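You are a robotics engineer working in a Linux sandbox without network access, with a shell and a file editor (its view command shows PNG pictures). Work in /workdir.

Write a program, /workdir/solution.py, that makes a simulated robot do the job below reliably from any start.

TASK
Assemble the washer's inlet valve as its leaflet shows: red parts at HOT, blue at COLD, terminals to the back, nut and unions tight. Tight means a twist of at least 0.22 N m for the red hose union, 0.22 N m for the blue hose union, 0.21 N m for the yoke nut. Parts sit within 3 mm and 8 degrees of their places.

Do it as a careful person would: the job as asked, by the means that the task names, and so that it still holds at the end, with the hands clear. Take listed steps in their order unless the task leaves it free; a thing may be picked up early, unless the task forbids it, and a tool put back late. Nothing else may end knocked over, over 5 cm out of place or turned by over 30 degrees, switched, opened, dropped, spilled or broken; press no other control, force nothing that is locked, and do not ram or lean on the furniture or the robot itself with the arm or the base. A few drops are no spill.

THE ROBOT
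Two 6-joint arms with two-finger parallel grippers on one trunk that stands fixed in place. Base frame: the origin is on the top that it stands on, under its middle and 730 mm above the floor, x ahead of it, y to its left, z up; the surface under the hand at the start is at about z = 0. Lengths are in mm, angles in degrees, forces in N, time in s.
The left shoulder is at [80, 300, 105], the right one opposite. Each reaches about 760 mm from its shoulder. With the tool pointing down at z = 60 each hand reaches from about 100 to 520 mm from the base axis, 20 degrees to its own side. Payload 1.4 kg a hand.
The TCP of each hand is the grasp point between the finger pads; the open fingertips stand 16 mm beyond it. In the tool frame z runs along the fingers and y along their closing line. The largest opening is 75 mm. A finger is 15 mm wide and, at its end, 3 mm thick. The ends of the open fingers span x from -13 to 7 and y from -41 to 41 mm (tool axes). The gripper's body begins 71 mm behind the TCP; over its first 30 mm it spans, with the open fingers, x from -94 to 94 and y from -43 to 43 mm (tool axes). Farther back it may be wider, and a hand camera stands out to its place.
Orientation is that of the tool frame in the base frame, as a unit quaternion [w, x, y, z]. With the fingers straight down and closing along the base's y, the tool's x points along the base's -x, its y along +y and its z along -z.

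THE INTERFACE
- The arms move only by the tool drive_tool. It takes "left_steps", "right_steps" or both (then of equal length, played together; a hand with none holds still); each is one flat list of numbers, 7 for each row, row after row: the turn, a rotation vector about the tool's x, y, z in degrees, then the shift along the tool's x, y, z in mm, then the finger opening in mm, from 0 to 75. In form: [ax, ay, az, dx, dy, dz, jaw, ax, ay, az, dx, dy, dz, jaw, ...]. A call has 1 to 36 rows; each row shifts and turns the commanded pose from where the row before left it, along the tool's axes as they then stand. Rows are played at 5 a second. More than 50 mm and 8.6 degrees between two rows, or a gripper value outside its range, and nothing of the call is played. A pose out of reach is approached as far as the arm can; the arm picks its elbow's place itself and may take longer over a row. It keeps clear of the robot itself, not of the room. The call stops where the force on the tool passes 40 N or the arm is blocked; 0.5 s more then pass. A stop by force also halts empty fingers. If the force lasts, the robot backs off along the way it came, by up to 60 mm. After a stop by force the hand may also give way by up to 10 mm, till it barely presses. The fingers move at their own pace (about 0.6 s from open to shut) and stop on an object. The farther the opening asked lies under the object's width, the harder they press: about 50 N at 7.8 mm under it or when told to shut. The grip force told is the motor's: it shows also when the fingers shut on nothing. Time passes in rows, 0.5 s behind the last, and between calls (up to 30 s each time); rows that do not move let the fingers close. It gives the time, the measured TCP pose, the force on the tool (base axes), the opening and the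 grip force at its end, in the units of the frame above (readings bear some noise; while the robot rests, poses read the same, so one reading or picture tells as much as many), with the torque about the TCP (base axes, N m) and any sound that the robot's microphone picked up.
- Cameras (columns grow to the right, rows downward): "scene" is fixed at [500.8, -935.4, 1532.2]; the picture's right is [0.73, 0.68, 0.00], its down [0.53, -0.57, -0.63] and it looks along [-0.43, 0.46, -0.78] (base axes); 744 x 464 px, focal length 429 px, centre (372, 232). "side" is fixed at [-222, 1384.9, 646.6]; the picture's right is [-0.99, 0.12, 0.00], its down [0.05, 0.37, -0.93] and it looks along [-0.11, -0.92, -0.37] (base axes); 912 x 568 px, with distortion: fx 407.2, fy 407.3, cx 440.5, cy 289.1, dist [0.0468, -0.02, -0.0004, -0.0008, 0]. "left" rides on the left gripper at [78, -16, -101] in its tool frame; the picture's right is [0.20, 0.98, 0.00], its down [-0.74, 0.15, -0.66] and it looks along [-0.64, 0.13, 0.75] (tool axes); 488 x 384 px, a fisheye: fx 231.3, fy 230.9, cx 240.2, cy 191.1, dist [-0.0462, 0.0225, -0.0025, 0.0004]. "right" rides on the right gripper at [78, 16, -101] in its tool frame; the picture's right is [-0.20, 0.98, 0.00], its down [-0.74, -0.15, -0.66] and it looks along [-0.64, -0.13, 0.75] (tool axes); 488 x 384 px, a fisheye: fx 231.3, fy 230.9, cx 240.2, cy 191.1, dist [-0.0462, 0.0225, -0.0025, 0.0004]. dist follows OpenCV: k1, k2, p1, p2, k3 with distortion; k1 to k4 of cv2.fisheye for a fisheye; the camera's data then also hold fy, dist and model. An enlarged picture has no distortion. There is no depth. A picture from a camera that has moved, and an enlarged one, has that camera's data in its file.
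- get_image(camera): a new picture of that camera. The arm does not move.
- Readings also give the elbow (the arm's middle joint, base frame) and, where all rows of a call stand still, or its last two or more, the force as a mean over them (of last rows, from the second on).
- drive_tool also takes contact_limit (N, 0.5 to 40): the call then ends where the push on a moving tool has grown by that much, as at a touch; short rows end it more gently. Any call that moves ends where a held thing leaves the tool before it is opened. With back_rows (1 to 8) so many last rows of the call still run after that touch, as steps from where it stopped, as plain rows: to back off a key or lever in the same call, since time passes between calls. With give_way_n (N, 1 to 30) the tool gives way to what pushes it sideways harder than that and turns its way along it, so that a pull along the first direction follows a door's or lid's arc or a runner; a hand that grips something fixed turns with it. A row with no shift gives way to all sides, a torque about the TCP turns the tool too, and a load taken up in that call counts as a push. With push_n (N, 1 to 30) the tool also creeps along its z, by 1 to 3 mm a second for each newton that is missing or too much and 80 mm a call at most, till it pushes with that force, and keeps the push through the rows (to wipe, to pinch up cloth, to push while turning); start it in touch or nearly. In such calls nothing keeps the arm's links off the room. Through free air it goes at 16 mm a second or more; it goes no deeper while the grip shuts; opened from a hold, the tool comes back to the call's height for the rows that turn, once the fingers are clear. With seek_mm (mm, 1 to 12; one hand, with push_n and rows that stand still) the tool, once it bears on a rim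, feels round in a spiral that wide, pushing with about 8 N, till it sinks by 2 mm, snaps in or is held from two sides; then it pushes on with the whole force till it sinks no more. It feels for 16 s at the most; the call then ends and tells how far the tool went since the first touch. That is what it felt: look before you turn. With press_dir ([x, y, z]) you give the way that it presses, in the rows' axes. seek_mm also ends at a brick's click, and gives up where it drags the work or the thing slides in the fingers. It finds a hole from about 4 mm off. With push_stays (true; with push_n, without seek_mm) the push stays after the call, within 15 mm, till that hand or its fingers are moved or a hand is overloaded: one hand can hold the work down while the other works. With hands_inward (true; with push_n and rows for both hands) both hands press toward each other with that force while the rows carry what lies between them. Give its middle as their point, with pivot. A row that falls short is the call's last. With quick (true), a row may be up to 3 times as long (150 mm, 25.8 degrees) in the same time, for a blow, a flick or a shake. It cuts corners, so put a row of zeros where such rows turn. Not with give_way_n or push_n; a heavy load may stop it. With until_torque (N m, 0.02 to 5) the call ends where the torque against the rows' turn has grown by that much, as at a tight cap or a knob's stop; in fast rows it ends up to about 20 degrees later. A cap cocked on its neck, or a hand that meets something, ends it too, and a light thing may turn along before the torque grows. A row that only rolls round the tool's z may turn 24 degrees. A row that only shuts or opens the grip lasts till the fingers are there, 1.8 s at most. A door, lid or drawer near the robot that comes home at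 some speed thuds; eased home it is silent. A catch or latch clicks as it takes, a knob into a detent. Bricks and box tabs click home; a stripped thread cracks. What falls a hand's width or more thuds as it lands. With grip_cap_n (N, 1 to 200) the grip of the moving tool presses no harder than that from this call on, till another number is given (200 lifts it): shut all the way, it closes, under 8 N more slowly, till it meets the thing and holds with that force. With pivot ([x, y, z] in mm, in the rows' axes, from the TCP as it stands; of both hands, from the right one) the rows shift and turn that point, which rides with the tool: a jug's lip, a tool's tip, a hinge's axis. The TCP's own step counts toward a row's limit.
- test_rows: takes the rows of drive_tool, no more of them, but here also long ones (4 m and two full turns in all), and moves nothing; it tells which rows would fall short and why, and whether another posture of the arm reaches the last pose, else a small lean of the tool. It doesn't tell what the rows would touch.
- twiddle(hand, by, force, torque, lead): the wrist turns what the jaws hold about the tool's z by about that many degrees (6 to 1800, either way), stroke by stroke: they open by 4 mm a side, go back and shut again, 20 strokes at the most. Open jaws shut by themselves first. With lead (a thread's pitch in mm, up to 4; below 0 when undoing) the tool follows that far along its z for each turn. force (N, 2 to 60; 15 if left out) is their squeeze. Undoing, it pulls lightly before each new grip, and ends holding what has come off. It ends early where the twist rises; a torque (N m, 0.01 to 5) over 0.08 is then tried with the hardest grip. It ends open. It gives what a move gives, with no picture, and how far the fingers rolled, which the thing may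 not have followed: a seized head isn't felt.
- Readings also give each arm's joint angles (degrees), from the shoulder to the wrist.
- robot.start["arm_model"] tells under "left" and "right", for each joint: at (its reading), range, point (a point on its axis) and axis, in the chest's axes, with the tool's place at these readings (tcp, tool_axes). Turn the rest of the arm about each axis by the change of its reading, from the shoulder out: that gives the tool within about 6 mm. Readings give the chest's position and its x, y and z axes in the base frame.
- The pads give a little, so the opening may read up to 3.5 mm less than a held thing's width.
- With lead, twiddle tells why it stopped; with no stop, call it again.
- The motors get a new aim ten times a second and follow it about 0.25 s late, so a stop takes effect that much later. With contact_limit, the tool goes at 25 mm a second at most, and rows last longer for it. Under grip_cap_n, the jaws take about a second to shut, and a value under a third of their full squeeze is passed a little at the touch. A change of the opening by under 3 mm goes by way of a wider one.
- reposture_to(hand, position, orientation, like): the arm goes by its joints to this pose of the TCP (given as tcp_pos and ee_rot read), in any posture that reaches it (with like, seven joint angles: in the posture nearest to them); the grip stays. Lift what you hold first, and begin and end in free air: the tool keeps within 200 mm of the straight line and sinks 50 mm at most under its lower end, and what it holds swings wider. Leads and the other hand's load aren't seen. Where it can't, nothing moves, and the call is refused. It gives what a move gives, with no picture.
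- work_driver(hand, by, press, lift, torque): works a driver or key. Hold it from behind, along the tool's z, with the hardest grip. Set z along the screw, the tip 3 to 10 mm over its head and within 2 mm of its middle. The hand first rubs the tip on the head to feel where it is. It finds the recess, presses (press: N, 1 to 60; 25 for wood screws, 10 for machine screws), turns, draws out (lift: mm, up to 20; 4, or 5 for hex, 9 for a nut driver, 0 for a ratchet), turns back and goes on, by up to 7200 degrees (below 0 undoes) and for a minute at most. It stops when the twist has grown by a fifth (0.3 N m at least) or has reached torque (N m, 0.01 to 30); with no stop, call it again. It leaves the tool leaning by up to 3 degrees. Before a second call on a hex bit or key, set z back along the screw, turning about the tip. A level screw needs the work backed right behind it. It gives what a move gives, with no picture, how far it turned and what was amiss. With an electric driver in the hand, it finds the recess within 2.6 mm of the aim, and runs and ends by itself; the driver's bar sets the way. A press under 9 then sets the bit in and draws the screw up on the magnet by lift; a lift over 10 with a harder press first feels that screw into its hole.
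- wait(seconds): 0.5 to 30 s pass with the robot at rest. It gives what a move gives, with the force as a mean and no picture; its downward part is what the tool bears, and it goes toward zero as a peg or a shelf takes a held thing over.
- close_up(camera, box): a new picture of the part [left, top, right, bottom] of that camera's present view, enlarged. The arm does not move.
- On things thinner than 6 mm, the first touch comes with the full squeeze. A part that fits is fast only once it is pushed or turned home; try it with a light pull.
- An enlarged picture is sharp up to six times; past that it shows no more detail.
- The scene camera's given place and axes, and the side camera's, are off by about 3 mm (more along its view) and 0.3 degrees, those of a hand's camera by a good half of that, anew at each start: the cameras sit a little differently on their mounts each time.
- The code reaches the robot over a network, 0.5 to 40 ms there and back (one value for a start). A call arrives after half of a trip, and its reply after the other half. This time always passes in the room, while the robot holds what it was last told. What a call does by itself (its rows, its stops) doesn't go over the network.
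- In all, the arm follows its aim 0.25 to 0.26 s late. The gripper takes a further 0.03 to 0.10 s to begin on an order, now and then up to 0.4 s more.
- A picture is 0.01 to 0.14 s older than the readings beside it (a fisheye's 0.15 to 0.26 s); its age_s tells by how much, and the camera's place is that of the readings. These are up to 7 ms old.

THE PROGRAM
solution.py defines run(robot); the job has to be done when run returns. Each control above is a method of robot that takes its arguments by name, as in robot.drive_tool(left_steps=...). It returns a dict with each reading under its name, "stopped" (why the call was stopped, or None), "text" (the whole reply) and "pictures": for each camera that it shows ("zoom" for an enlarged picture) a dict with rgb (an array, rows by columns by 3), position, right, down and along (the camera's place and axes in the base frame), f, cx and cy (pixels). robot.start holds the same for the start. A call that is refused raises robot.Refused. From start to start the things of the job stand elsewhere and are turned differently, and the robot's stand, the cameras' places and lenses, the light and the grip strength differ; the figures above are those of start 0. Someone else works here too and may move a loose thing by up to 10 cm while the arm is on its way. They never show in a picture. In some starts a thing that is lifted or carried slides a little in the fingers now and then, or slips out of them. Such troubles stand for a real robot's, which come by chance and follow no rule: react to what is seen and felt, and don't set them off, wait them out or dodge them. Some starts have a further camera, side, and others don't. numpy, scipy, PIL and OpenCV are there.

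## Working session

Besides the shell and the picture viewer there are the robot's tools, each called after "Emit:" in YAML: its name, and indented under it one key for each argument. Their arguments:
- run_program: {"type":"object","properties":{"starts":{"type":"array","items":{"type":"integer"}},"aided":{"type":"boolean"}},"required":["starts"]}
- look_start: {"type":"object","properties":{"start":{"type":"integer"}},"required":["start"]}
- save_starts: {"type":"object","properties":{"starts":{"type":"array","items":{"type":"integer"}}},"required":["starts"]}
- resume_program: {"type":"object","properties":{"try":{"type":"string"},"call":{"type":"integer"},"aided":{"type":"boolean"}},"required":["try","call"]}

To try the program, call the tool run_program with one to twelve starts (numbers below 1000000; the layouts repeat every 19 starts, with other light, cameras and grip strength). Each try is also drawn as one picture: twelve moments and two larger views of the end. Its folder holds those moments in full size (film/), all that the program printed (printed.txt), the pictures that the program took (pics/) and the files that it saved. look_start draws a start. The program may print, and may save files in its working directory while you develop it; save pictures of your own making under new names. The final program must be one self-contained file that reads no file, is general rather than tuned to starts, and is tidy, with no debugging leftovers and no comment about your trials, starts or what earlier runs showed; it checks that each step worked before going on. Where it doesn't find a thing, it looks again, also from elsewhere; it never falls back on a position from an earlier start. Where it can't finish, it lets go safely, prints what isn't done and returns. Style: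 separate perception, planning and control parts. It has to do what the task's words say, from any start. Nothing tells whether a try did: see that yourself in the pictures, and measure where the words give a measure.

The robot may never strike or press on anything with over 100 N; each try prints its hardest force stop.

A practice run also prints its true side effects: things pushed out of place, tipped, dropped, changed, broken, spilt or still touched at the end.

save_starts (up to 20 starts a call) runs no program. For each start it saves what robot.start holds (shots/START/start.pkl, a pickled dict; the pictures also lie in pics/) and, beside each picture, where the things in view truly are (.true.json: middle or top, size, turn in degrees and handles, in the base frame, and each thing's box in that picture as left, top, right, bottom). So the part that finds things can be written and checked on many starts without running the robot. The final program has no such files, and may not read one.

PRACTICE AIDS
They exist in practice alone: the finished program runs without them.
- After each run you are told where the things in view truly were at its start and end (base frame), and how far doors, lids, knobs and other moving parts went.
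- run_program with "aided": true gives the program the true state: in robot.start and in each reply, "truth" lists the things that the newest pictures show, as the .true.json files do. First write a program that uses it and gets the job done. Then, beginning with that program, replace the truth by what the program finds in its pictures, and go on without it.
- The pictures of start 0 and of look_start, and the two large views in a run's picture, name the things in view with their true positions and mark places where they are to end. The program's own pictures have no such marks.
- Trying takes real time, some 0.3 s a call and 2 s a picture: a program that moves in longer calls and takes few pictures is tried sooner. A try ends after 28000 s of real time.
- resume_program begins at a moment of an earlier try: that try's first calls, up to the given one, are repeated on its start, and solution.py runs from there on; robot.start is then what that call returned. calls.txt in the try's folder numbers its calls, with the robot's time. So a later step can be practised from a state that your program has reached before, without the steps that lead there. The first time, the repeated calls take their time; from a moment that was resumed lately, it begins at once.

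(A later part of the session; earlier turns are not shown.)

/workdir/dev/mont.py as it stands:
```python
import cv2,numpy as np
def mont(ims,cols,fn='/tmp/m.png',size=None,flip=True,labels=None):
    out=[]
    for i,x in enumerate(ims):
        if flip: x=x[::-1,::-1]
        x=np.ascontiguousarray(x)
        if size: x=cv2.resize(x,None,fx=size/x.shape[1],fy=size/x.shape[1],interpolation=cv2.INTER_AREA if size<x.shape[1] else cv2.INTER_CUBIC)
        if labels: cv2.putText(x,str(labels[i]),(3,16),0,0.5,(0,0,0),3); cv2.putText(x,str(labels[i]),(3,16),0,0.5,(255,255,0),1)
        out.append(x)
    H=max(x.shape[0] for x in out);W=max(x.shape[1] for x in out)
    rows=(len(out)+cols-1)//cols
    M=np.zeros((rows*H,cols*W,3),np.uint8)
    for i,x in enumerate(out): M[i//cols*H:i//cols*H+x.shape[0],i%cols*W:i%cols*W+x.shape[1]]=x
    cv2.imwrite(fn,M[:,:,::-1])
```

View /tmp/m.png

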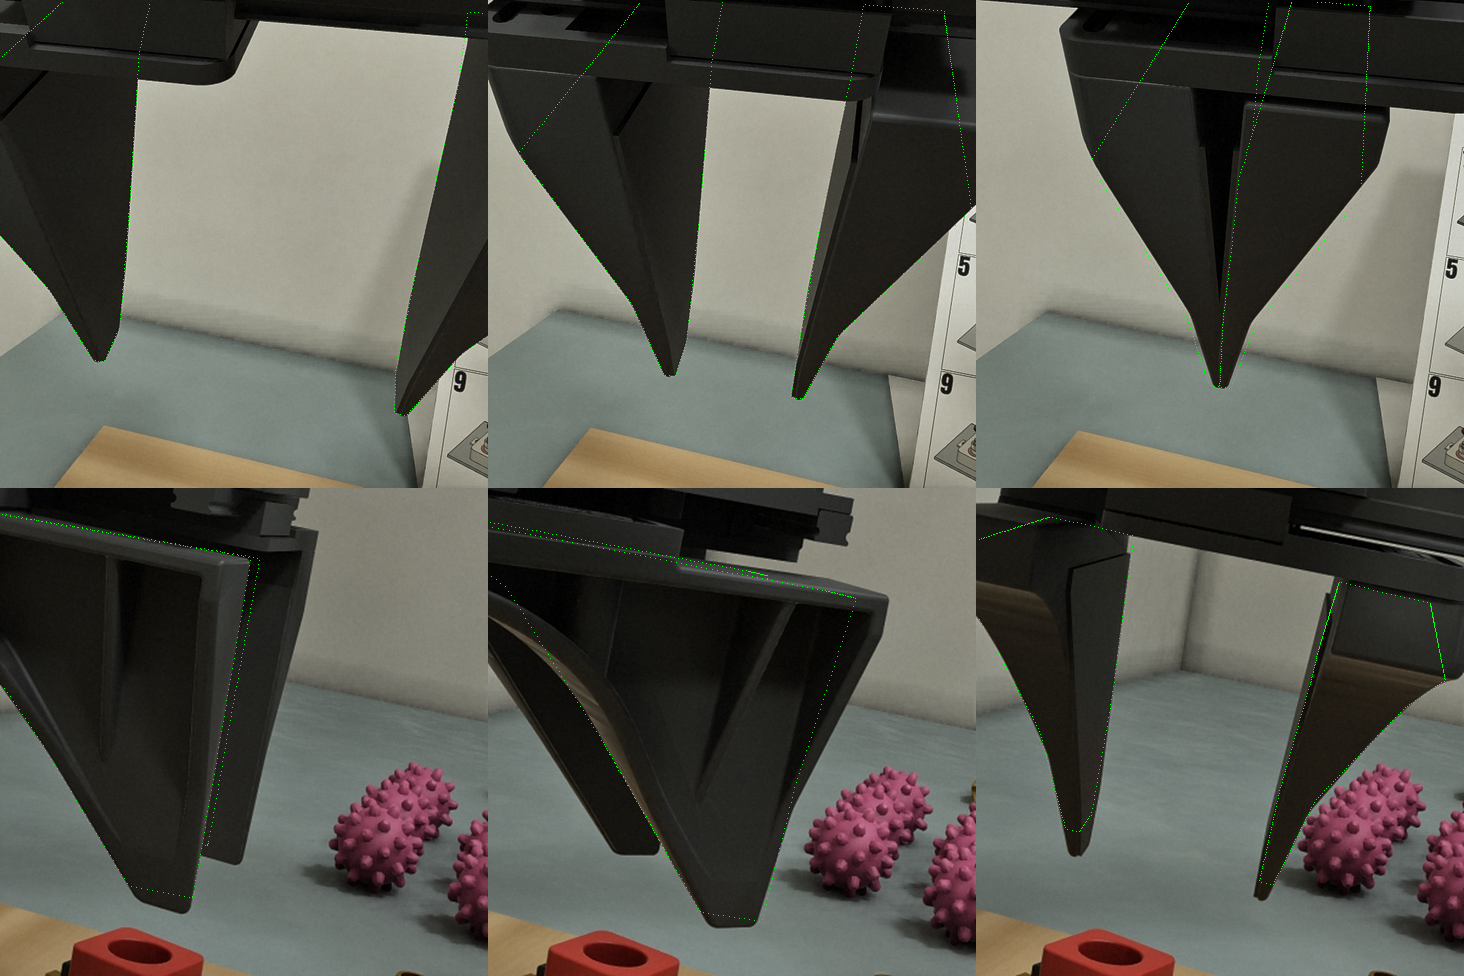

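```bash
cd /workdir && ls -la . src dev runs && cat src/a_geometry.py src/b_camera.py src/c_shapes.py
```

```text
.:
total 40
drwxr-xr-x  8 agent agent 4096 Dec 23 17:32 .
drwxr-xr-x 22 root  root  4096 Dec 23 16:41 ..
drwxr-xr-x  2 agent agent 4096 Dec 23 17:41 dev
drwxr-xr-x  2 agent agent 4096 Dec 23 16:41 pics
drwxr-xr-x  8 agent agent 4096 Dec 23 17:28 runs
drwxr-xr-x 21 agent agent 4096 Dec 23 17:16 shots
-rw-r--r--  1 agent agent 6786 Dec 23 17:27 solution.py
drwxr-xr-x  2 agent agent 4096 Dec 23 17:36 src
drwxr-xr-x  3 agent agent 4096 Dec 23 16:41 start0

dev:
total 72
drwxr-xr-x 2 agent agent 4096 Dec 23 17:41 .
drwxr-xr-x 8 agent agent 4096 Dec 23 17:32 ..
-rw-r--r-- 1 agent agent 1587 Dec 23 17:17 base0.py
-rw-r--r-- 1 agent agent 2057 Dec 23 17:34 bundle.py
-rw-r--r-- 1 agent agent 3245 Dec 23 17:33 eng.py
-rw-r--r-- 1 agent agent 1267 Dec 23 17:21 kin0.py
-rw-r--r-- 1 agent agent  766 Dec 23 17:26 mont.py
-rw-r--r-- 1 agent agent 5612 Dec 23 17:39 parts0.py
-rw-r--r-- 1 agent agent  860 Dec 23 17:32 t1.py
-rw-r--r-- 1 agent agent 1959 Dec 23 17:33 t2.py
-rw-r--r-- 1 agent agent 1020 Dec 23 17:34 t3.py
-rw-r--r-- 1 agent agent 1889 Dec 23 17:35 t4.py
-rw-r--r-- 1 agent agent 2472 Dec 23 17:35 t5.py
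-rw-r--r-- 1 agent agent 2055 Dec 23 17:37 t6.py
-rw-r--r-- 1 agent agent 1513 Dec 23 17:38 t7.py
-rw-r--r-- 1 agent agent 3300 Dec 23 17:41 t8.py
-rw-r--r-- 1 agent agent 1985 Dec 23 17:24 util0.py

runs:
total 32
drwxr-xr-x 8 agent agent 4096 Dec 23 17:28 .
drwxr-xr-x 8 agent agent 4096 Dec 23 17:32 ..
drwxr-xr-x 3 agent agent 4096 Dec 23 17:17 002_start8
drwxr-xr-x 4 agent agent 4096 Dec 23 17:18 003_start0
drwxr-xr-x 4 agent agent 4096 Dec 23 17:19 004_start0
drwxr-xr-x 4 agent agent 4096 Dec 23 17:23 005_start0
drwxr-xr-x 4 agent agent 4096 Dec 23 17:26 006_start7
drwxr-xr-x 4 agent agent 4096 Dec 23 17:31 007_start8

src:
total 24
drwxr-xr-x 2 agent agent 4096 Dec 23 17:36 .
drwxr-xr-x 8 agent agent 4096 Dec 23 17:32 ..
-rw-r--r-- 1 agent agent 2551 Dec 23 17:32 a_geometry.py
-rw-r--r-- 1 agent agent 3737 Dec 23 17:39 b_camera.py
-rw-r--r-- 1 agent agent 5660 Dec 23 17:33 c_shapes.py
import cv2
import numpy as np
from scipy.spatial import ConvexHull
from scipy.spatial.transform import Rotation

# =============================================================================
# Geometry: poses are 4 x 4 matrices, lengths are in mm
# =============================================================================

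UP = np.array([0.0, 0.0, 1.0])


def unit(v):
    v = np.asarray(v, float)
    return v / np.maximum(np.linalg.norm(v, axis=-1, keepdims=True), 1e-12)


def rotation(vector):
    return cv2.Rodrigues(np.asarray(vector, float))[0]


def rotation_vector(R):
    return Rotation.from_matrix(R).as_rotvec()


def turn(axis, degrees):
    """The rotation about 'x', 'y', 'z' or a given direction."""
    axis = np.eye(3)['xyz'.index(axis)] if isinstance(axis, str) else unit(axis)
    return rotation(axis * np.radians(degrees))


def swing(a, b):
    """The smallest rotation that takes direction a to direction b."""
    axis = np.cross(a, b)
    if np.linalg.norm(axis) < 1e-9:
        return np.eye(3) if np.dot(a, b) > 0 else turn(np.cross(a, [0.6, 0.64, 0.48]), 180)
    return turn(axis, angle_between(a, b))


def angle_between(a, b):
    return float(np.degrees(np.arctan2(np.linalg.norm(np.cross(a, b)), np.dot(a, b))))


def heading(v):
    return float(np.degrees(np.arctan2(v[1], v[0])))


def wrap(degrees, period=360.0):
    return (degrees + period / 2) % period - period / 2


def pose(position=(0, 0, 0), R=None):
    T = np.eye(4)
    T[:3, 3] = position
    if R is not None:
        T[:3, :3] = R
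    return T


def inverse(T):
    return pose(-T[:3, :3].T @ T[:3, 3], T[:3, :3].T)


def apply(T, points):
    return np.asarray(points, float) @ T[:3, :3].T + T[:3, 3]


def shifted(T, shift):
    return pose(T[:3, 3] + shift, T[:3, :3])


def nudged(T, step, about=None):
    """T after a small step (shift, rotation vector) in the outer frame, turned about a point."""
    about = T[:3, 3] if about is None else about
    R = rotation(step[3:])
    return pose(about + R @ (T[:3, 3] - about) + step[:3], R @ T[:3, :3])


def difference(A, B, about=None):
    """The step for nudged() that takes B to A."""
    about = B[:3, 3] if about is None else about
    D = A @ inverse(B)
    return np.r_[apply(D, about) - about, rotation_vector(D[:3, :3])]


def blend(A, B, share):
    return nudged(A, share * difference(B, A))


def upright(T):
    """T with its z axis set to the vertical."""
    return pose(T[:3, 3], swing(T[:3, 2], UP) @ T[:3, :3])


def tilt(T):
    return angle_between(T[:3, 2], UP)


# =============================================================================
# Perception: pictures
# =============================================================================

class Lens:
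    """Projects between a camera's own frame and its pixels."""

    def __init__(self, data):
        self.f = np.array([data['f'], data.get('fy', data['f'])])
        self.fisheye = data.get('model') == 'fisheye'
        self.centre = np.array([data['cx'], data['cy']]) - (0.5 if self.fisheye else 0.2)
        self.k = np.asarray(data['dist'], float) if self.fisheye else None

    def _bent(self, theta):
        return theta * np.polyval(np.r_[self.k[::-1], 1.0], theta ** 2)

    def project(self, points):
        points = np.asarray(points, float)
        xy, z = points[..., :2], points[..., 2:]
        if not self.fisheye:
            return self.centre + self.f * xy / np.maximum(z, 1e-3)
        r = np.maximum(np.linalg.norm(xy, axis=-1, keepdims=True), 1e-9)
        return self.centre + self.f * xy * self._bent(np.arctan2(r, z)) / r

    def rays(self, pixels):
        xy = (np.asarray(pixels, float) - self.centre) / self.f
        if not self.fisheye:
            return unit(np.concatenate([xy, np.ones_like(xy[..., :1])], -1))
        r = np.maximum(np.linalg.norm(xy, axis=-1, keepdims=True), 1e-9)
        theta = r.copy()
        for _ in range(8):
            theta += r - self._bent(theta)
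        return np.concatenate([xy * np.sin(theta) / r, np.cos(theta)], -1)


def camera_pose(data):
    axes = np.column_stack([data['right'], data['down'], data['along']])
    return pose(data['position'], Rotation.from_matrix(axes).as_matrix())


class Picture:
    """A picture with its lens, and the colour gradients in which edges are sought."""

    def __init__(self, data):
        self.rgb = np.asarray(data['rgb'])
        self.lens = Lens(data)
        self.height, self.width = self.rgb.shape[:2]
        self.read_pose = camera_pose(data)
        self.valid = np.ones((self.height, self.width), np.uint8)
        if self.lens.fisheye:
            rows, cols = np.mgrid[:self.height, :self.width]
            self.valid[np.hypot(cols - self.lens.centre[0], rows - self.lens.centre[1]) > 236] = 0
        self.valid = cv2.erode(self.valid, np.ones((5, 5)), borderValue=0)
        self._gradients = {}

    def gradients(self, blur):
        """The x and y gradients of lightness and of two colour channels."""
        if blur not in self._gradients:
            lab = cv2.cvtColor(self.rgb.astype(np.float32) / 255, cv2.COLOR_RGB2Lab)
            lab[..., 0] = cv2.GaussianBlur(lab[..., 0], (0, 0), blur)
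            lab[..., 1:] = cv2.GaussianBlur(lab[..., 1:], (0, 0), max(blur, 1.2))
            self._gradients[blur] = [cv2.Sobel(lab, cv2.CV_32F, dx, 1 - dx, scale=0.125) for dx in (1, 0)]
        return self._gradients[blur]

    def covers(self, pixels):
        col = np.clip(np.round(pixels[:, 0]), 0, self.width - 1).astype(int)
        row = np.clip(np.round(pixels[:, 1]), 0, self.height - 1).astype(int)
        return self.valid[row, col] > 0

    def edge_strength(self, pixels, normals, offsets, blur):
        """How strongly an edge across each normal shows, at these offsets along it."""
        at = (pixels[:, None] + offsets[None, :, None] * normals[:, None]).astype(np.float32)
        gx, gy = (cv2.remap(g, at[..., 0], at[..., 1], cv2.INTER_CUBIC) for g in self.gradients(blur))
        nx, ny = normals[:, None, 0, None], normals[:, None, 1, None]
        across = np.linalg.norm(gx * nx + gy * ny, axis=2)
        along = np.linalg.norm(gy * nx - gx * ny, axis=2)
        inside = cv2.remap(self.valid, at[..., 0], at[..., 1], cv2.INTER_NEAREST)
        return across * inside, along


# =============================================================================
# Perception: shapes, and the edges that they show from an eye
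# =============================================================================

class Solid:
    """A closed triangle mesh; it hides what lies behind it and shows its silhouette."""

    def __init__(self, vertices, faces, outlined=True):
        self.vertices, self.faces, self.outlined = np.asarray(vertices, float), np.asarray(faces), outlined
        a, b, c = (self.vertices[self.faces[:, i]] for i in range(3))
        self.normals = np.cross(b - a, c - a)
        self.middle = (self.vertices.min(0) + self.vertices.max(0)) / 2
        self.radius = np.linalg.norm(self.vertices - self.middle, axis=1).max()
        owners = {}
        for index, face in enumerate(self.faces.tolist()):
            for i in range(3):
                owners.setdefault((min(face[i - 1], face[i]), max(face[i - 1], face[i])), []).append(index)
        shared = [(*edge, *faces) for edge, faces in owners.items() if len(faces) == 2]
        self.edges, self.edge_faces = np.array(shared)[:, :2], np.array(shared)[:, 2:]

    def facing(self, eye):
        return np.einsum('ij,ij->i', self.normals, eye - self.vertices[self.faces[:, 0]]) > 0

    def silhouette(self, eye):
        front = self.facing(eye)[self.edge_faces]
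        return self.vertices[self.edges[front[:, 0] != front[:, 1]]]

    def hides(self, eye, points, slack):
        hidden = np.zeros(len(points), bool)
        rays = points - eye
        length = np.linalg.norm(rays, axis=1)
        rays = rays / length[:, None]
        near = np.flatnonzero(np.linalg.norm(np.cross(rays, self.middle - eye), axis=1) < self.radius)
        front = self.facing(eye)
        if not len(near) or not front.any():
            return hidden
        a, b, c = (self.vertices[self.faces[front, i]] - eye for i in range(3))
        rays = rays[near]
        crossed = (rays @ np.cross(b, a).T > 0) & (rays @ np.cross(c, b).T > 0) & (rays @ np.cross(a, c).T > 0)
        i, j = np.nonzero(crossed)
        normals = self.normals[front][j]
        depth = np.einsum('ij,ij->i', a[j], normals) / np.einsum('ij,ij->i', rays[i], normals)
        hidden[near[i[(depth > 0) & (depth < length[near[i]] - slack)]]] = True
        return hidden


def stacked(rings, outlined=True):
    """The solid through rings of points, each counter-clockwise, going up on its outside."""
    rings = np.asarray(rings, float)
    count, n = rings.shape[:2]
    i, j = np.arange(n), (np.arange(n) + 1) % n
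    faces = [np.column_stack([np.full(n, count * n), j, i]),
             np.column_stack([np.full(n, count * n + 1), (count - 1) * n + i, (count - 1) * n + j])]
    for k in range(0, (count - 1) * n, n):
        faces += [np.column_stack([k + i, k + j, k + n + j]), np.column_stack([k + i, k + n + j, k + n + i])]
    return Solid(np.vstack([rings.reshape(-1, 3), rings[0].mean(0), rings[-1].mean(0)]), np.vstack(faces), outlined)


def circle(radius, z, x=0.0, y=0.0, n=36):
    a = np.arange(n) * 2 * np.pi / n
    radius = radius * (1 + (np.pi / n) ** 2 / 3)
    return np.column_stack([x + radius * np.cos(a), y + radius * np.sin(a), np.full(n, float(z))])


def rounded(half_x, half_y, corner, z, x=0.0, y=0.0):
    points = [(sx * (half_x - corner) + corner * np.cos(a), sy * (half_y - corner) + corner * np.sin(a), 0.0)
              for k, (sx, sy) in enumerate([(1, 1), (-1, 1), (-1, -1), (1, -1)])
              for a in np.radians(90 * k + np.linspace(0, 90, 6 if corner else 1))]
    return np.array(points) + [x, y, z]


def lathe(profile, x=0.0, y=0.0, outlined=True):
    return stacked([circle(r, z, x, y) for r, z in profile], outlined)


def slab(half_x, half_y, corner, low, high, x=0.0, y=0.0, outlined=True):
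    return stacked([rounded(half_x, half_y, corner, z, x, y) for z in (low, high)], outlined)


def hull(points, outlined=True):
    shell = ConvexHull(points)
    a, b, c = (shell.points[shell.simplices[:, i]] for i in range(3))
    outward = np.einsum('ij,ij->i', np.cross(b - a, c - a), shell.equations[:, :3]) > 0
    return Solid(shell.points, np.where(outward[:, None], shell.simplices, shell.simplices[:, ::-1]), outlined)


class Shape:
    """Solids, and closed lines on them that show as edges wherever they can be seen."""

    def __init__(self, solids, lines=()):
        self.solids = solids
        self.lines = [np.stack([line, np.roll(line, -1, 0)], 1) for line in lines]
        self.vertices = np.vstack([solid.vertices for solid in solids])

    def hides(self, eye, points, slack=0.8):
        hidden = np.zeros(len(points), bool)
        for solid in self.solids:
            hidden |= solid.hides(eye, points, slack)
        return hidden

    def edges(self, eye, spacing):
        """Points on the edges seen from the eye, their tangents, and the length each stands for."""
        segments = np.concatenate([s.silhouette(eye) for s in self.solids if s.outlined] + self.lines)
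        _, first = np.unique(np.round(segments.sum(1), 2), axis=0, return_index=True)
        start, span = segments[first, 0], segments[first, 1] - segments[first, 0]
        length = np.linalg.norm(span, axis=1)
        count = np.maximum(np.round(length / spacing), 1).astype(int)
        owner = np.repeat(np.arange(len(start)), count)
        share = (np.arange(len(owner)) - np.repeat(np.cumsum(count) - count, count) + 0.5) / count[owner]
        points = start[owner] + share[:, None] * span[owner]
        seen = ~self.hides(eye, points) & (length[owner] > 1e-3)
        return points[seen], unit(span[owner][seen]), (length / count)[owner][seen]
```

```bash
cd /workdir && cat dev/eng.py dev/parts0.py dev/t5.py
```

```text
import sys,pickle,os,time
for f in ('a_geometry','b_camera','c_shapes'): exec(open(f'/workdir/src/{f}.py').read())
from mont import *
def finger_shapes(w):
    out=[]
    for s in (1,-1):
        tip=[(x,s*(w/2+y),17) for x in(-8,6) for y in(-1,4)]
        mid=[(x,s*(w/2+y),-8) for x in(-22,9) for y in(-1,10)]
        base=[(x,s*(w/2+y),-66) for x in(-55,14) for y in(-1,36)]
        out.append(hull(np.array(tip+mid+base)))
    out.append(slab(60,52,0,-200,-60,x=-40))
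    return Shape(out)
def mount(h):
    s=1 if h=='left' else -1
    return None
def sample(shape,T,pic,blockers=(),spacing=2.0):
    """T: shape in the camera frame"""
    eye=inverse(T)[:3,3]
    X,t,l=shape.edges(eye,spacing)
    P=apply(T,X); keep=P[:,2]>10
    for sh,Tb in blockers:
        Ti=inverse(Tb); keep&=~sh.hides(Ti[:3,3],apply(Ti,P))
    uv=pic.lens.project(P); keep&=pic.covers(uv)
    X,t,l,P,uv=X[keep],t[keep],l[keep],P[keep],uv[keep]
    d=pic.lens.project(P+0.1*t@T[:3,:3].T)-uv
    w=np.linalg.norm(d,axis=1)*10*l
    d=unit(d); n=np.c_[-d[:,1],d[:,0]]
    g=np.stack([((pic.lens.project(P+0.05*e)-uv)*n).sum(1)/0.05 for e in np.eye(3)],1)
    return X,P,uv,n,w,g
def refine(shape,T,pic,prior,blockers=(),ranges=(12,6,3,2),spacing=2.0,about=None):
    T0=T
    for L in ranges:
        X,P,uv,n,w,g=sample(shape,T,pic,blockers,spacing)
        if len(X)<10: return T,0,None
        c=T[:3,3]
        J=np.c_[g,np.cross(P-c,g)]
        off=np.arange(-2*L,2*L+.01,max(0.25,L/10))
        ac,al=pic.edge_strength(uv,n,off,0.7 if L<5 else 1.2)
        r=np.maximum(ac-al,0)
        # peaks
        pk=np.zeros_like(r,bool); pk[:,1:-1]=(ac[:,1:-1]>ac[:,:-2])&(ac[:,1:-1]>=ac[:,2:])
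        den=np.zeros_like(r); den[:,1:-1]=ac[:,:-2]-2*ac[:,1:-1]+ac[:,2:]
        num=np.zeros_like(r); num[:,1:-1]=ac[:,:-2]-ac[:,2:]
        pos=off+np.where(pk,0.5*num/np.minimum(den,-1e-6),0)*(off[1]-off[0])
        s=np.where(pk,r**2/(r**2+2.0**2),0)
        d0=difference(T0,T); step=np.zeros(6); Pi=np.diag(1/prior**2)
        ww=np.minimum(w,8)/8
        for sig in np.geomspace(L,max(L/4,0.6),8):
            k=s*np.exp(-0.5*((pos-(J@step)[:,None])/sig)**2)
            tot=k.sum(1); m=(k*pos).sum(1)/(tot+1e-9); W=ww*tot/(tot+0.15)
            H=(J.T*W)@J/sig**2
            step=np.linalg.solve(H+Pi,(J.T*W)@m/sig**2+Pi@d0)
        T=nudged(T,step)
    res=m-J@step
    return T,(ww*np.minimum(k.max(1),1)).sum()/ww.sum(),dict(X=X,P=P,uv=uv,n=n,W=W,m=m,res=res,g=g,H=H,J=J)
def overlay(pic,items,scale=1):
    im=cv2.resize(pic.rgb,None,fx=scale,fy=scale,interpolation=cv2.INTER_CUBIC)
    for shape,T,bl in items:
        X,P,uv,n,w,g=sample(shape,T,pic,bl,1.0)
        for u in uv: 
            x,y=np.round((u+.5)*scale-.5).astype(int); im[y,x]=(0,255,0)
    return im
def tool_pose(rd,h):
    q=rd[h+'_ee_rot']; return pose(rd[h+'_tcp_pos'],Rotation.from_quat([*q[1:],q[0]]).as_matrix())
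def blob(pic,col):
    rgb=pic.rgb.astype(float)+1
    r,g,b=rgb[...,0],rgb[...,1],rgb[...,2]
    m=(r>2.2*g)&(r>50) if col=='red' else (b>1.8*r)&(b>45)
    return m.astype(np.uint8)
def load_start(s): return pickle.load(open(f'/workdir/shots/{s%19}/start.pkl','rb'))
def mount(h,s):
    st=load_start(s); return inverse(tool_pose(st,h))@camera_pose(st['pictures'][h])
from bundle import *
def lobed(r,a,z,n=36):
    t=np.arange(n)*2*np.pi/n; rr=r+a*np.cos(6*t); return np.c_[rr*np.cos(t),rr*np.sin(t),np.full(n,float(z))]
M={}
M['diaphragm']=(dict(r=13,h=7,cr=8,H=16,b=5.5,c=0.5),'r',lambda p:Shape([lathe([(p['r'],0),(p['r'],p['h']),(p['cr'],p['h']),(p['cr'],p['H']-p['c']),(p['cr']-p['c'],p['H']),(p['b'],p['H']),(p['b'],p['h'])])],[circle(p['cr'],p['h']),circle(p['b'],p['H']),circle(p['b'],p['h'])]))
M['plunger']=(dict(r=5,H=28,c=1,c0=1),'H',lambda p:Shape([lathe([(p['r']-p['c0'],0),(p['r'],p['c0']),(p['r'],p['H']-p['c']),(p['r']-p['c'],p['H'])])],[circle(p['r'],p['H']-p['c'])]))
M['plunger guide']=(dict(r=15.5,h=4,tr=10.5,th=38,pr=4,H=46,c=1,cz=2),'H',lambda p:Shape([lathe([(p['r'],0),(p['r'],p['h']),(p['tr'],p['h']),(p['tr'],p['th']),(p['pr'],p['th']),(p['pr'],p['H']-p['cz']),(p['pr']-p['c'],p['H'])])],[circle(p['r'],p['h']),circle(p['tr'],p['th'])]))
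M['strainer']=(dict(r=8.5,H=31,ri=7.7,t=30.5,z1=28.7,z2=20.7,z3=19.3,z4=11.5,z5=10,z6=2,z7=0.5),'H',lambda p:Shape([lathe([(p['r'],p['z7']),(p['r'],p['t'])])],[circle(p['ri'],p['H'])]+[circle(p['r'],p['z%d'%i]) for i in range(1,7)]))
M['hose washer']=(dict(r=12,ri=8.6,H=4,c=.3),'r',lambda p:Shape([lathe([(p['ri'],0),(p['r'],0),(p['r'],p['H']-p['c']),(p['r']-p['c'],p['H']),(p['ri'],p['H']),(p['ri'],0.01)])],[circle(p['ri'],p['H']),circle(p['r'],p['H']-p['c']),circle(p['ri'],0.02)]))
M['hose union']=(dict(r=17.6,h=17,c=1.5,dr=13,dz=22,br=6,bz=26,b2=6.8,b2z=38,tr=5.3,H=45,bi=4,r0=17.6),'H',lambda p:Shape([lathe([(p['r0'],0),(p['r'],p['h']),(p['r']-p['c'],p['h']+p['c']),(p['dr'],p['h']+p['c']),(p['dr'],p['dz']),(p['br'],p['bz']),(p['b2'],p['b2z']),(p['tr'],p['H'])])],[circle(p['dr'],p['dz']),circle(p['bi'],p['H'])]))
M['yoke nut']=(dict(r=13,a=.9,z0=5,h=15,c=1.6,cr=8,H=17,ir=5.3,ia=.35,b=3.1),'r',lambda p:Shape([stacked([circle(p['cr'],0),circle(p['cr'],p['z0']),lobed(p['r'],p['a'],p['z0']),lobed(p['r'],p['a'],p['h']),lobed(p['r']-p['c'],p['a'],p['H'])])],[lobed(p['ir'],p['ia'],p['H']),circle(p['b'],p['H'])]))
M['coil']=(dict(w=19,cr=4,H=34,b=11.5,f=.5,ty=11,tx=25,t0=8,t1=24),'w',lambda p:Shape([stacked([rounded(p['w']-d,p['w']-d,p['cr']-d,z) for d,z in((p['f'],0),(0,p['f']),(0,p['H']-p['f']),(p['f'],p['H']))]),slab((p['tx']-19)/2,p['ty'],0,p['t0'],p['t1'],x=(p['tx']+19)/2)],[circle(p['b'],p['H']),rounded(p['w']-.2,p['w']-.2,p['cr'],p['H']-.1)]))
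M['coil yoke']=(dict(l=62,w=13,H=4,hy=40,hr=5.5,c=3.7),'hy',lambda p:Shape([slab(p['w'],p['l'],0,p['H']-.3,p['H'])],[circle(p['hr'],p['H'],0,p['hy']),circle(p['hr'],p['H'],0,-p['hy']),circle(p['c'],p['H'])]))
def kind(n): return n.replace('red ','').replace('blue ','')
def ori_maps(pic,cell):
    im=cv2.resize(pic.rgb,None,fx=1/cell,fy=1/cell,interpolation=cv2.INTER_AREA)
    lab=cv2.GaussianBlur(cv2.cvtColor(im.astype(np.float32)/255,cv2.COLOR_RGB2Lab),(0,0),0.7)
    gx,gy=[cv2.Sobel(lab,cv2.CV_32F,dx,1-dx,scale=.125) for dx in(1,0)]
    out=[]
    for a in np.arange(12)*np.pi/12:
        r=np.maximum(np.linalg.norm(gx*np.cos(a)+gy*np.sin(a),axis=2)-1.5*np.linalg.norm(gy*np.cos(a)-gx*np.sin(a),axis=2),0)
        out.append(np.pad(r*r/(r*r+4),60))
    return out
def search(sh,pic,Ts,bl,cell=4,R=45):
    maps=ori_maps(pic,cell);res=[]
    for T in Ts:
        X,P,uv,n,w,g=sample(sh,T,pic,bl,2.5)
        c=np.round((uv+.5)/cell-.5).astype(int)+60;b=np.round(np.arctan2(n[:,1],n[:,0])/np.pi*12).astype(int)%12
        S=np.zeros((2*R+1,2*R+1),np.float32)
        for (x,y),k,ww in zip(c,b,w): S+=ww*maps[k][y-R:y+R+1,x-R:x+R+1]
        S/=w.sum()+1e-9;j,i=np.unravel_index(S.argmax(),S.shape)
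        ray=pic.lens.rays(pic.lens.project(T[:3,3])+np.array([i-R,j-R])*cell)
        res.append((S.max(),pose(ray*np.linalg.norm(T[:3,3]),T[:3,:3])))
    res.sort(key=lambda r:-r[0]);return res
if __name__=='__main__':
    L=pickle.load(open('../runs/006_start7/log.pkl','rb'))
    V={}
    for e in L:
        t=e['truth'];k=kind(t['name']);p,fix,mk=M[k];sh=mk(p)
        pic=Picture(e['zooms'][0]);Ci=inverse(pic.read_pose);bl=[(finger_shapes(75),inverse(mount(e['h'],7)))]
        c=np.array(t['centre']);H=t['size'][2]
        if t['tilt']: Rs=[turn('z',a)@turn('y',t['tilt']) for a in range(0,360,10)]
        elif k=='yoke nut': Rs=[turn('z',a) for a in range(0,60,8)]
        elif k=='coil': Rs=[turn('z',t['yaw']+90+a) for a in(-4,0,4)]
        else: Rs=[np.eye(3)]
        Ts=[]
        for R in Rs:
            c2=c-(R@[7.5,0,0] if k=='coil' else 0)
            T=Ci@pose(c2-R[:,2]*H/2,R)
            for s in(.94,1,1.06): Ts.append(pose(T[:3,3]*s,T[:3,:3]))
        best=None
        for it in range(2):
            r=search(sh,pic,Ts,bl); Ts=[pose(r[0][1][:3,3]*s,r[0][1][:3,:3]) for s in(.97,1,1.03)]
        T,sc,I=refine(sh,r[0][1],pic,np.r_[[10]*3,[.06]*3],bl,(10,6,4),1.0)
        print(k,e['h'],round(float(r[0][0]),2),round(sc,2),np.round(apply(pic.read_pose@T,[0,0,H/2])-c,1),round(tilt(pic.read_pose@T),1))
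        V.setdefault(k,[]).append(dict(pic=pic,T=T,bl=bl,e=e))
    ims=[];P={}
    for k,views in V.items():
        p,fix,mk=M[k];print(k)
        P[k]=p=bundle(mk,p,[x for x in p if x!=fix],views,[(8,)]*4+[(4,)]*4+[(2.5,)]*4,np.r_[[10]*3,[.03]*3],1.0,False)
        print([round(v['sc'],2) for v in views])
        for v in views:
            im=overlay(v['pic'],[(mk(p),v['T'],v['bl'])]);u=v['pic'].lens.project(apply(v['T'],mk(p).vertices));s=int(np.ptp(u,axis=0).max()*1.15)
            ims.append(cv2.getRectSubPix(im,(s,s),tuple(np.clip((u.max(0)+u.min(0))/2,1,480))))
    mont(ims,8,size=230)
    pickle.dump((P,{k:[(v['e'],v['T'],v['sc']) for v in vs] for k,vs in V.items()}),open('/tmp/pfit.pkl','wb'))
from bundle import *
from t2 import find
_,vs=pickle.load(open('/tmp/vfit2.pkl','rb'))
p=pickle.load(open('/tmp/vp.pkl','rb'))
p.update(stud=2.9,fil=0.2,plz2=-26,px=74,py=114,fl=-7,sz=61,pth=1.0)
def valve(p):
    body=stacked([rounded(p['hx'],p['hy'],p['cr'],p['plz'])]+[rounded(p['hx'],p['hy'],p['cr'],p['fil']-.2)])
    S=[body,slab(p['px'],p['py'],0,p['plz2']-p['pth'],p['plz2']),
       lathe([(p['pr'],0),(p['pr'],p['pz']),(p['stud'],p['pz']),(p['stud'],p['sz'])],p['sx'],0)]
    L=[]
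    for s in(1,-1):
        S.append(lathe([(p['neck'],p['ringz']),(p['neck'],p['tz']),(p['ir'],p['tz']+1),(p['ir'],p['iz']-p['ch']),(p['ir']-p['ch'],p['iz'])],p['ix'],s*p['iy']))
        L+=[circle(p['sr'],0,p['sx'],s*p['sy']),circle(p['ring'],p['ringz'],p['ix'],s*p['iy']),circle(p['bore'],p['iz'],p['ix'],s*p['iy'])]
    return Shape(S,L)
if __name__=='__main__':
    views=[];sh=valve(p)
    for e,T in vs:
        pic=Picture(e['zooms'][0]);T=T.copy();T[:3,3]/=1.0125
        bl=[(finger_shapes(75),inverse(mount(e['h'],8)))]
        T,sc,_=find(sh,pic,T,bl,6)
        if sc>0.55: views.append(dict(pic=pic,T=T,bl=bl,e=e))
    for e in pickle.load(open('../runs/005_start0/log.pkl','rb')):
        bl=[(finger_shapes(75),inverse(mount(e['h'],0)))]
        pic=Picture(e['zooms'][0]); T,sc,_=find(sh,pic,inverse(pic.read_pose)@pose([419,20,46]),bl,30)
        print(sc)
        if sc>0.55:
            for z in e['zooms']: views.append(dict(pic=Picture(z),T=T,bl=bl,e=e))
    print(len(views))
    free=[k for k in p if k not in('sx','sy','ix','iy','px0','px1','tabz','tabx','taby','stud','fl')]
    p=bundle(valve,p,free,views,[(4,)]*4+[(2,)]*6)
    pickle.dump(p,open('/tmp/vp2.pkl','wb'))
    sh=valve(p)
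    # fisheye fits
    L=[e for e in pickle.load(open('../runs/007_start8/log.pkl','rb')) if e['tag']=='valve']
    out=[]
    for e in L:
        pic=Picture(e['pic']);Tc=pic.read_pose;bl=[(finger_shapes(75),inverse(mount(e['h'],8)))]
        T=inverse(Tc)@(pose([420,26,42],rotation(np.radians([2.6,1.2,-2]))) if e['h']=='left' else pose([415,20.5,46],rotation(np.radians([1.5,2.3,-0.3]))))
        T,sc,I=find(sh,pic,T,bl,12)
        s=''
        for v in views:
            if v['e']['pic']['position'].tolist()==e['pic']['position'].tolist():
                d=difference(v['T'],T); s=str(np.round(d[:3],2))+str(np.round(np.degrees(d[3:]),2))
        print(e['h'],round(sc,2),s); out.append((e['h'],Tc,T,sc,I['H']))
    pickle.dump(out,open('/tmp/cal8.pkl','wb'))
```

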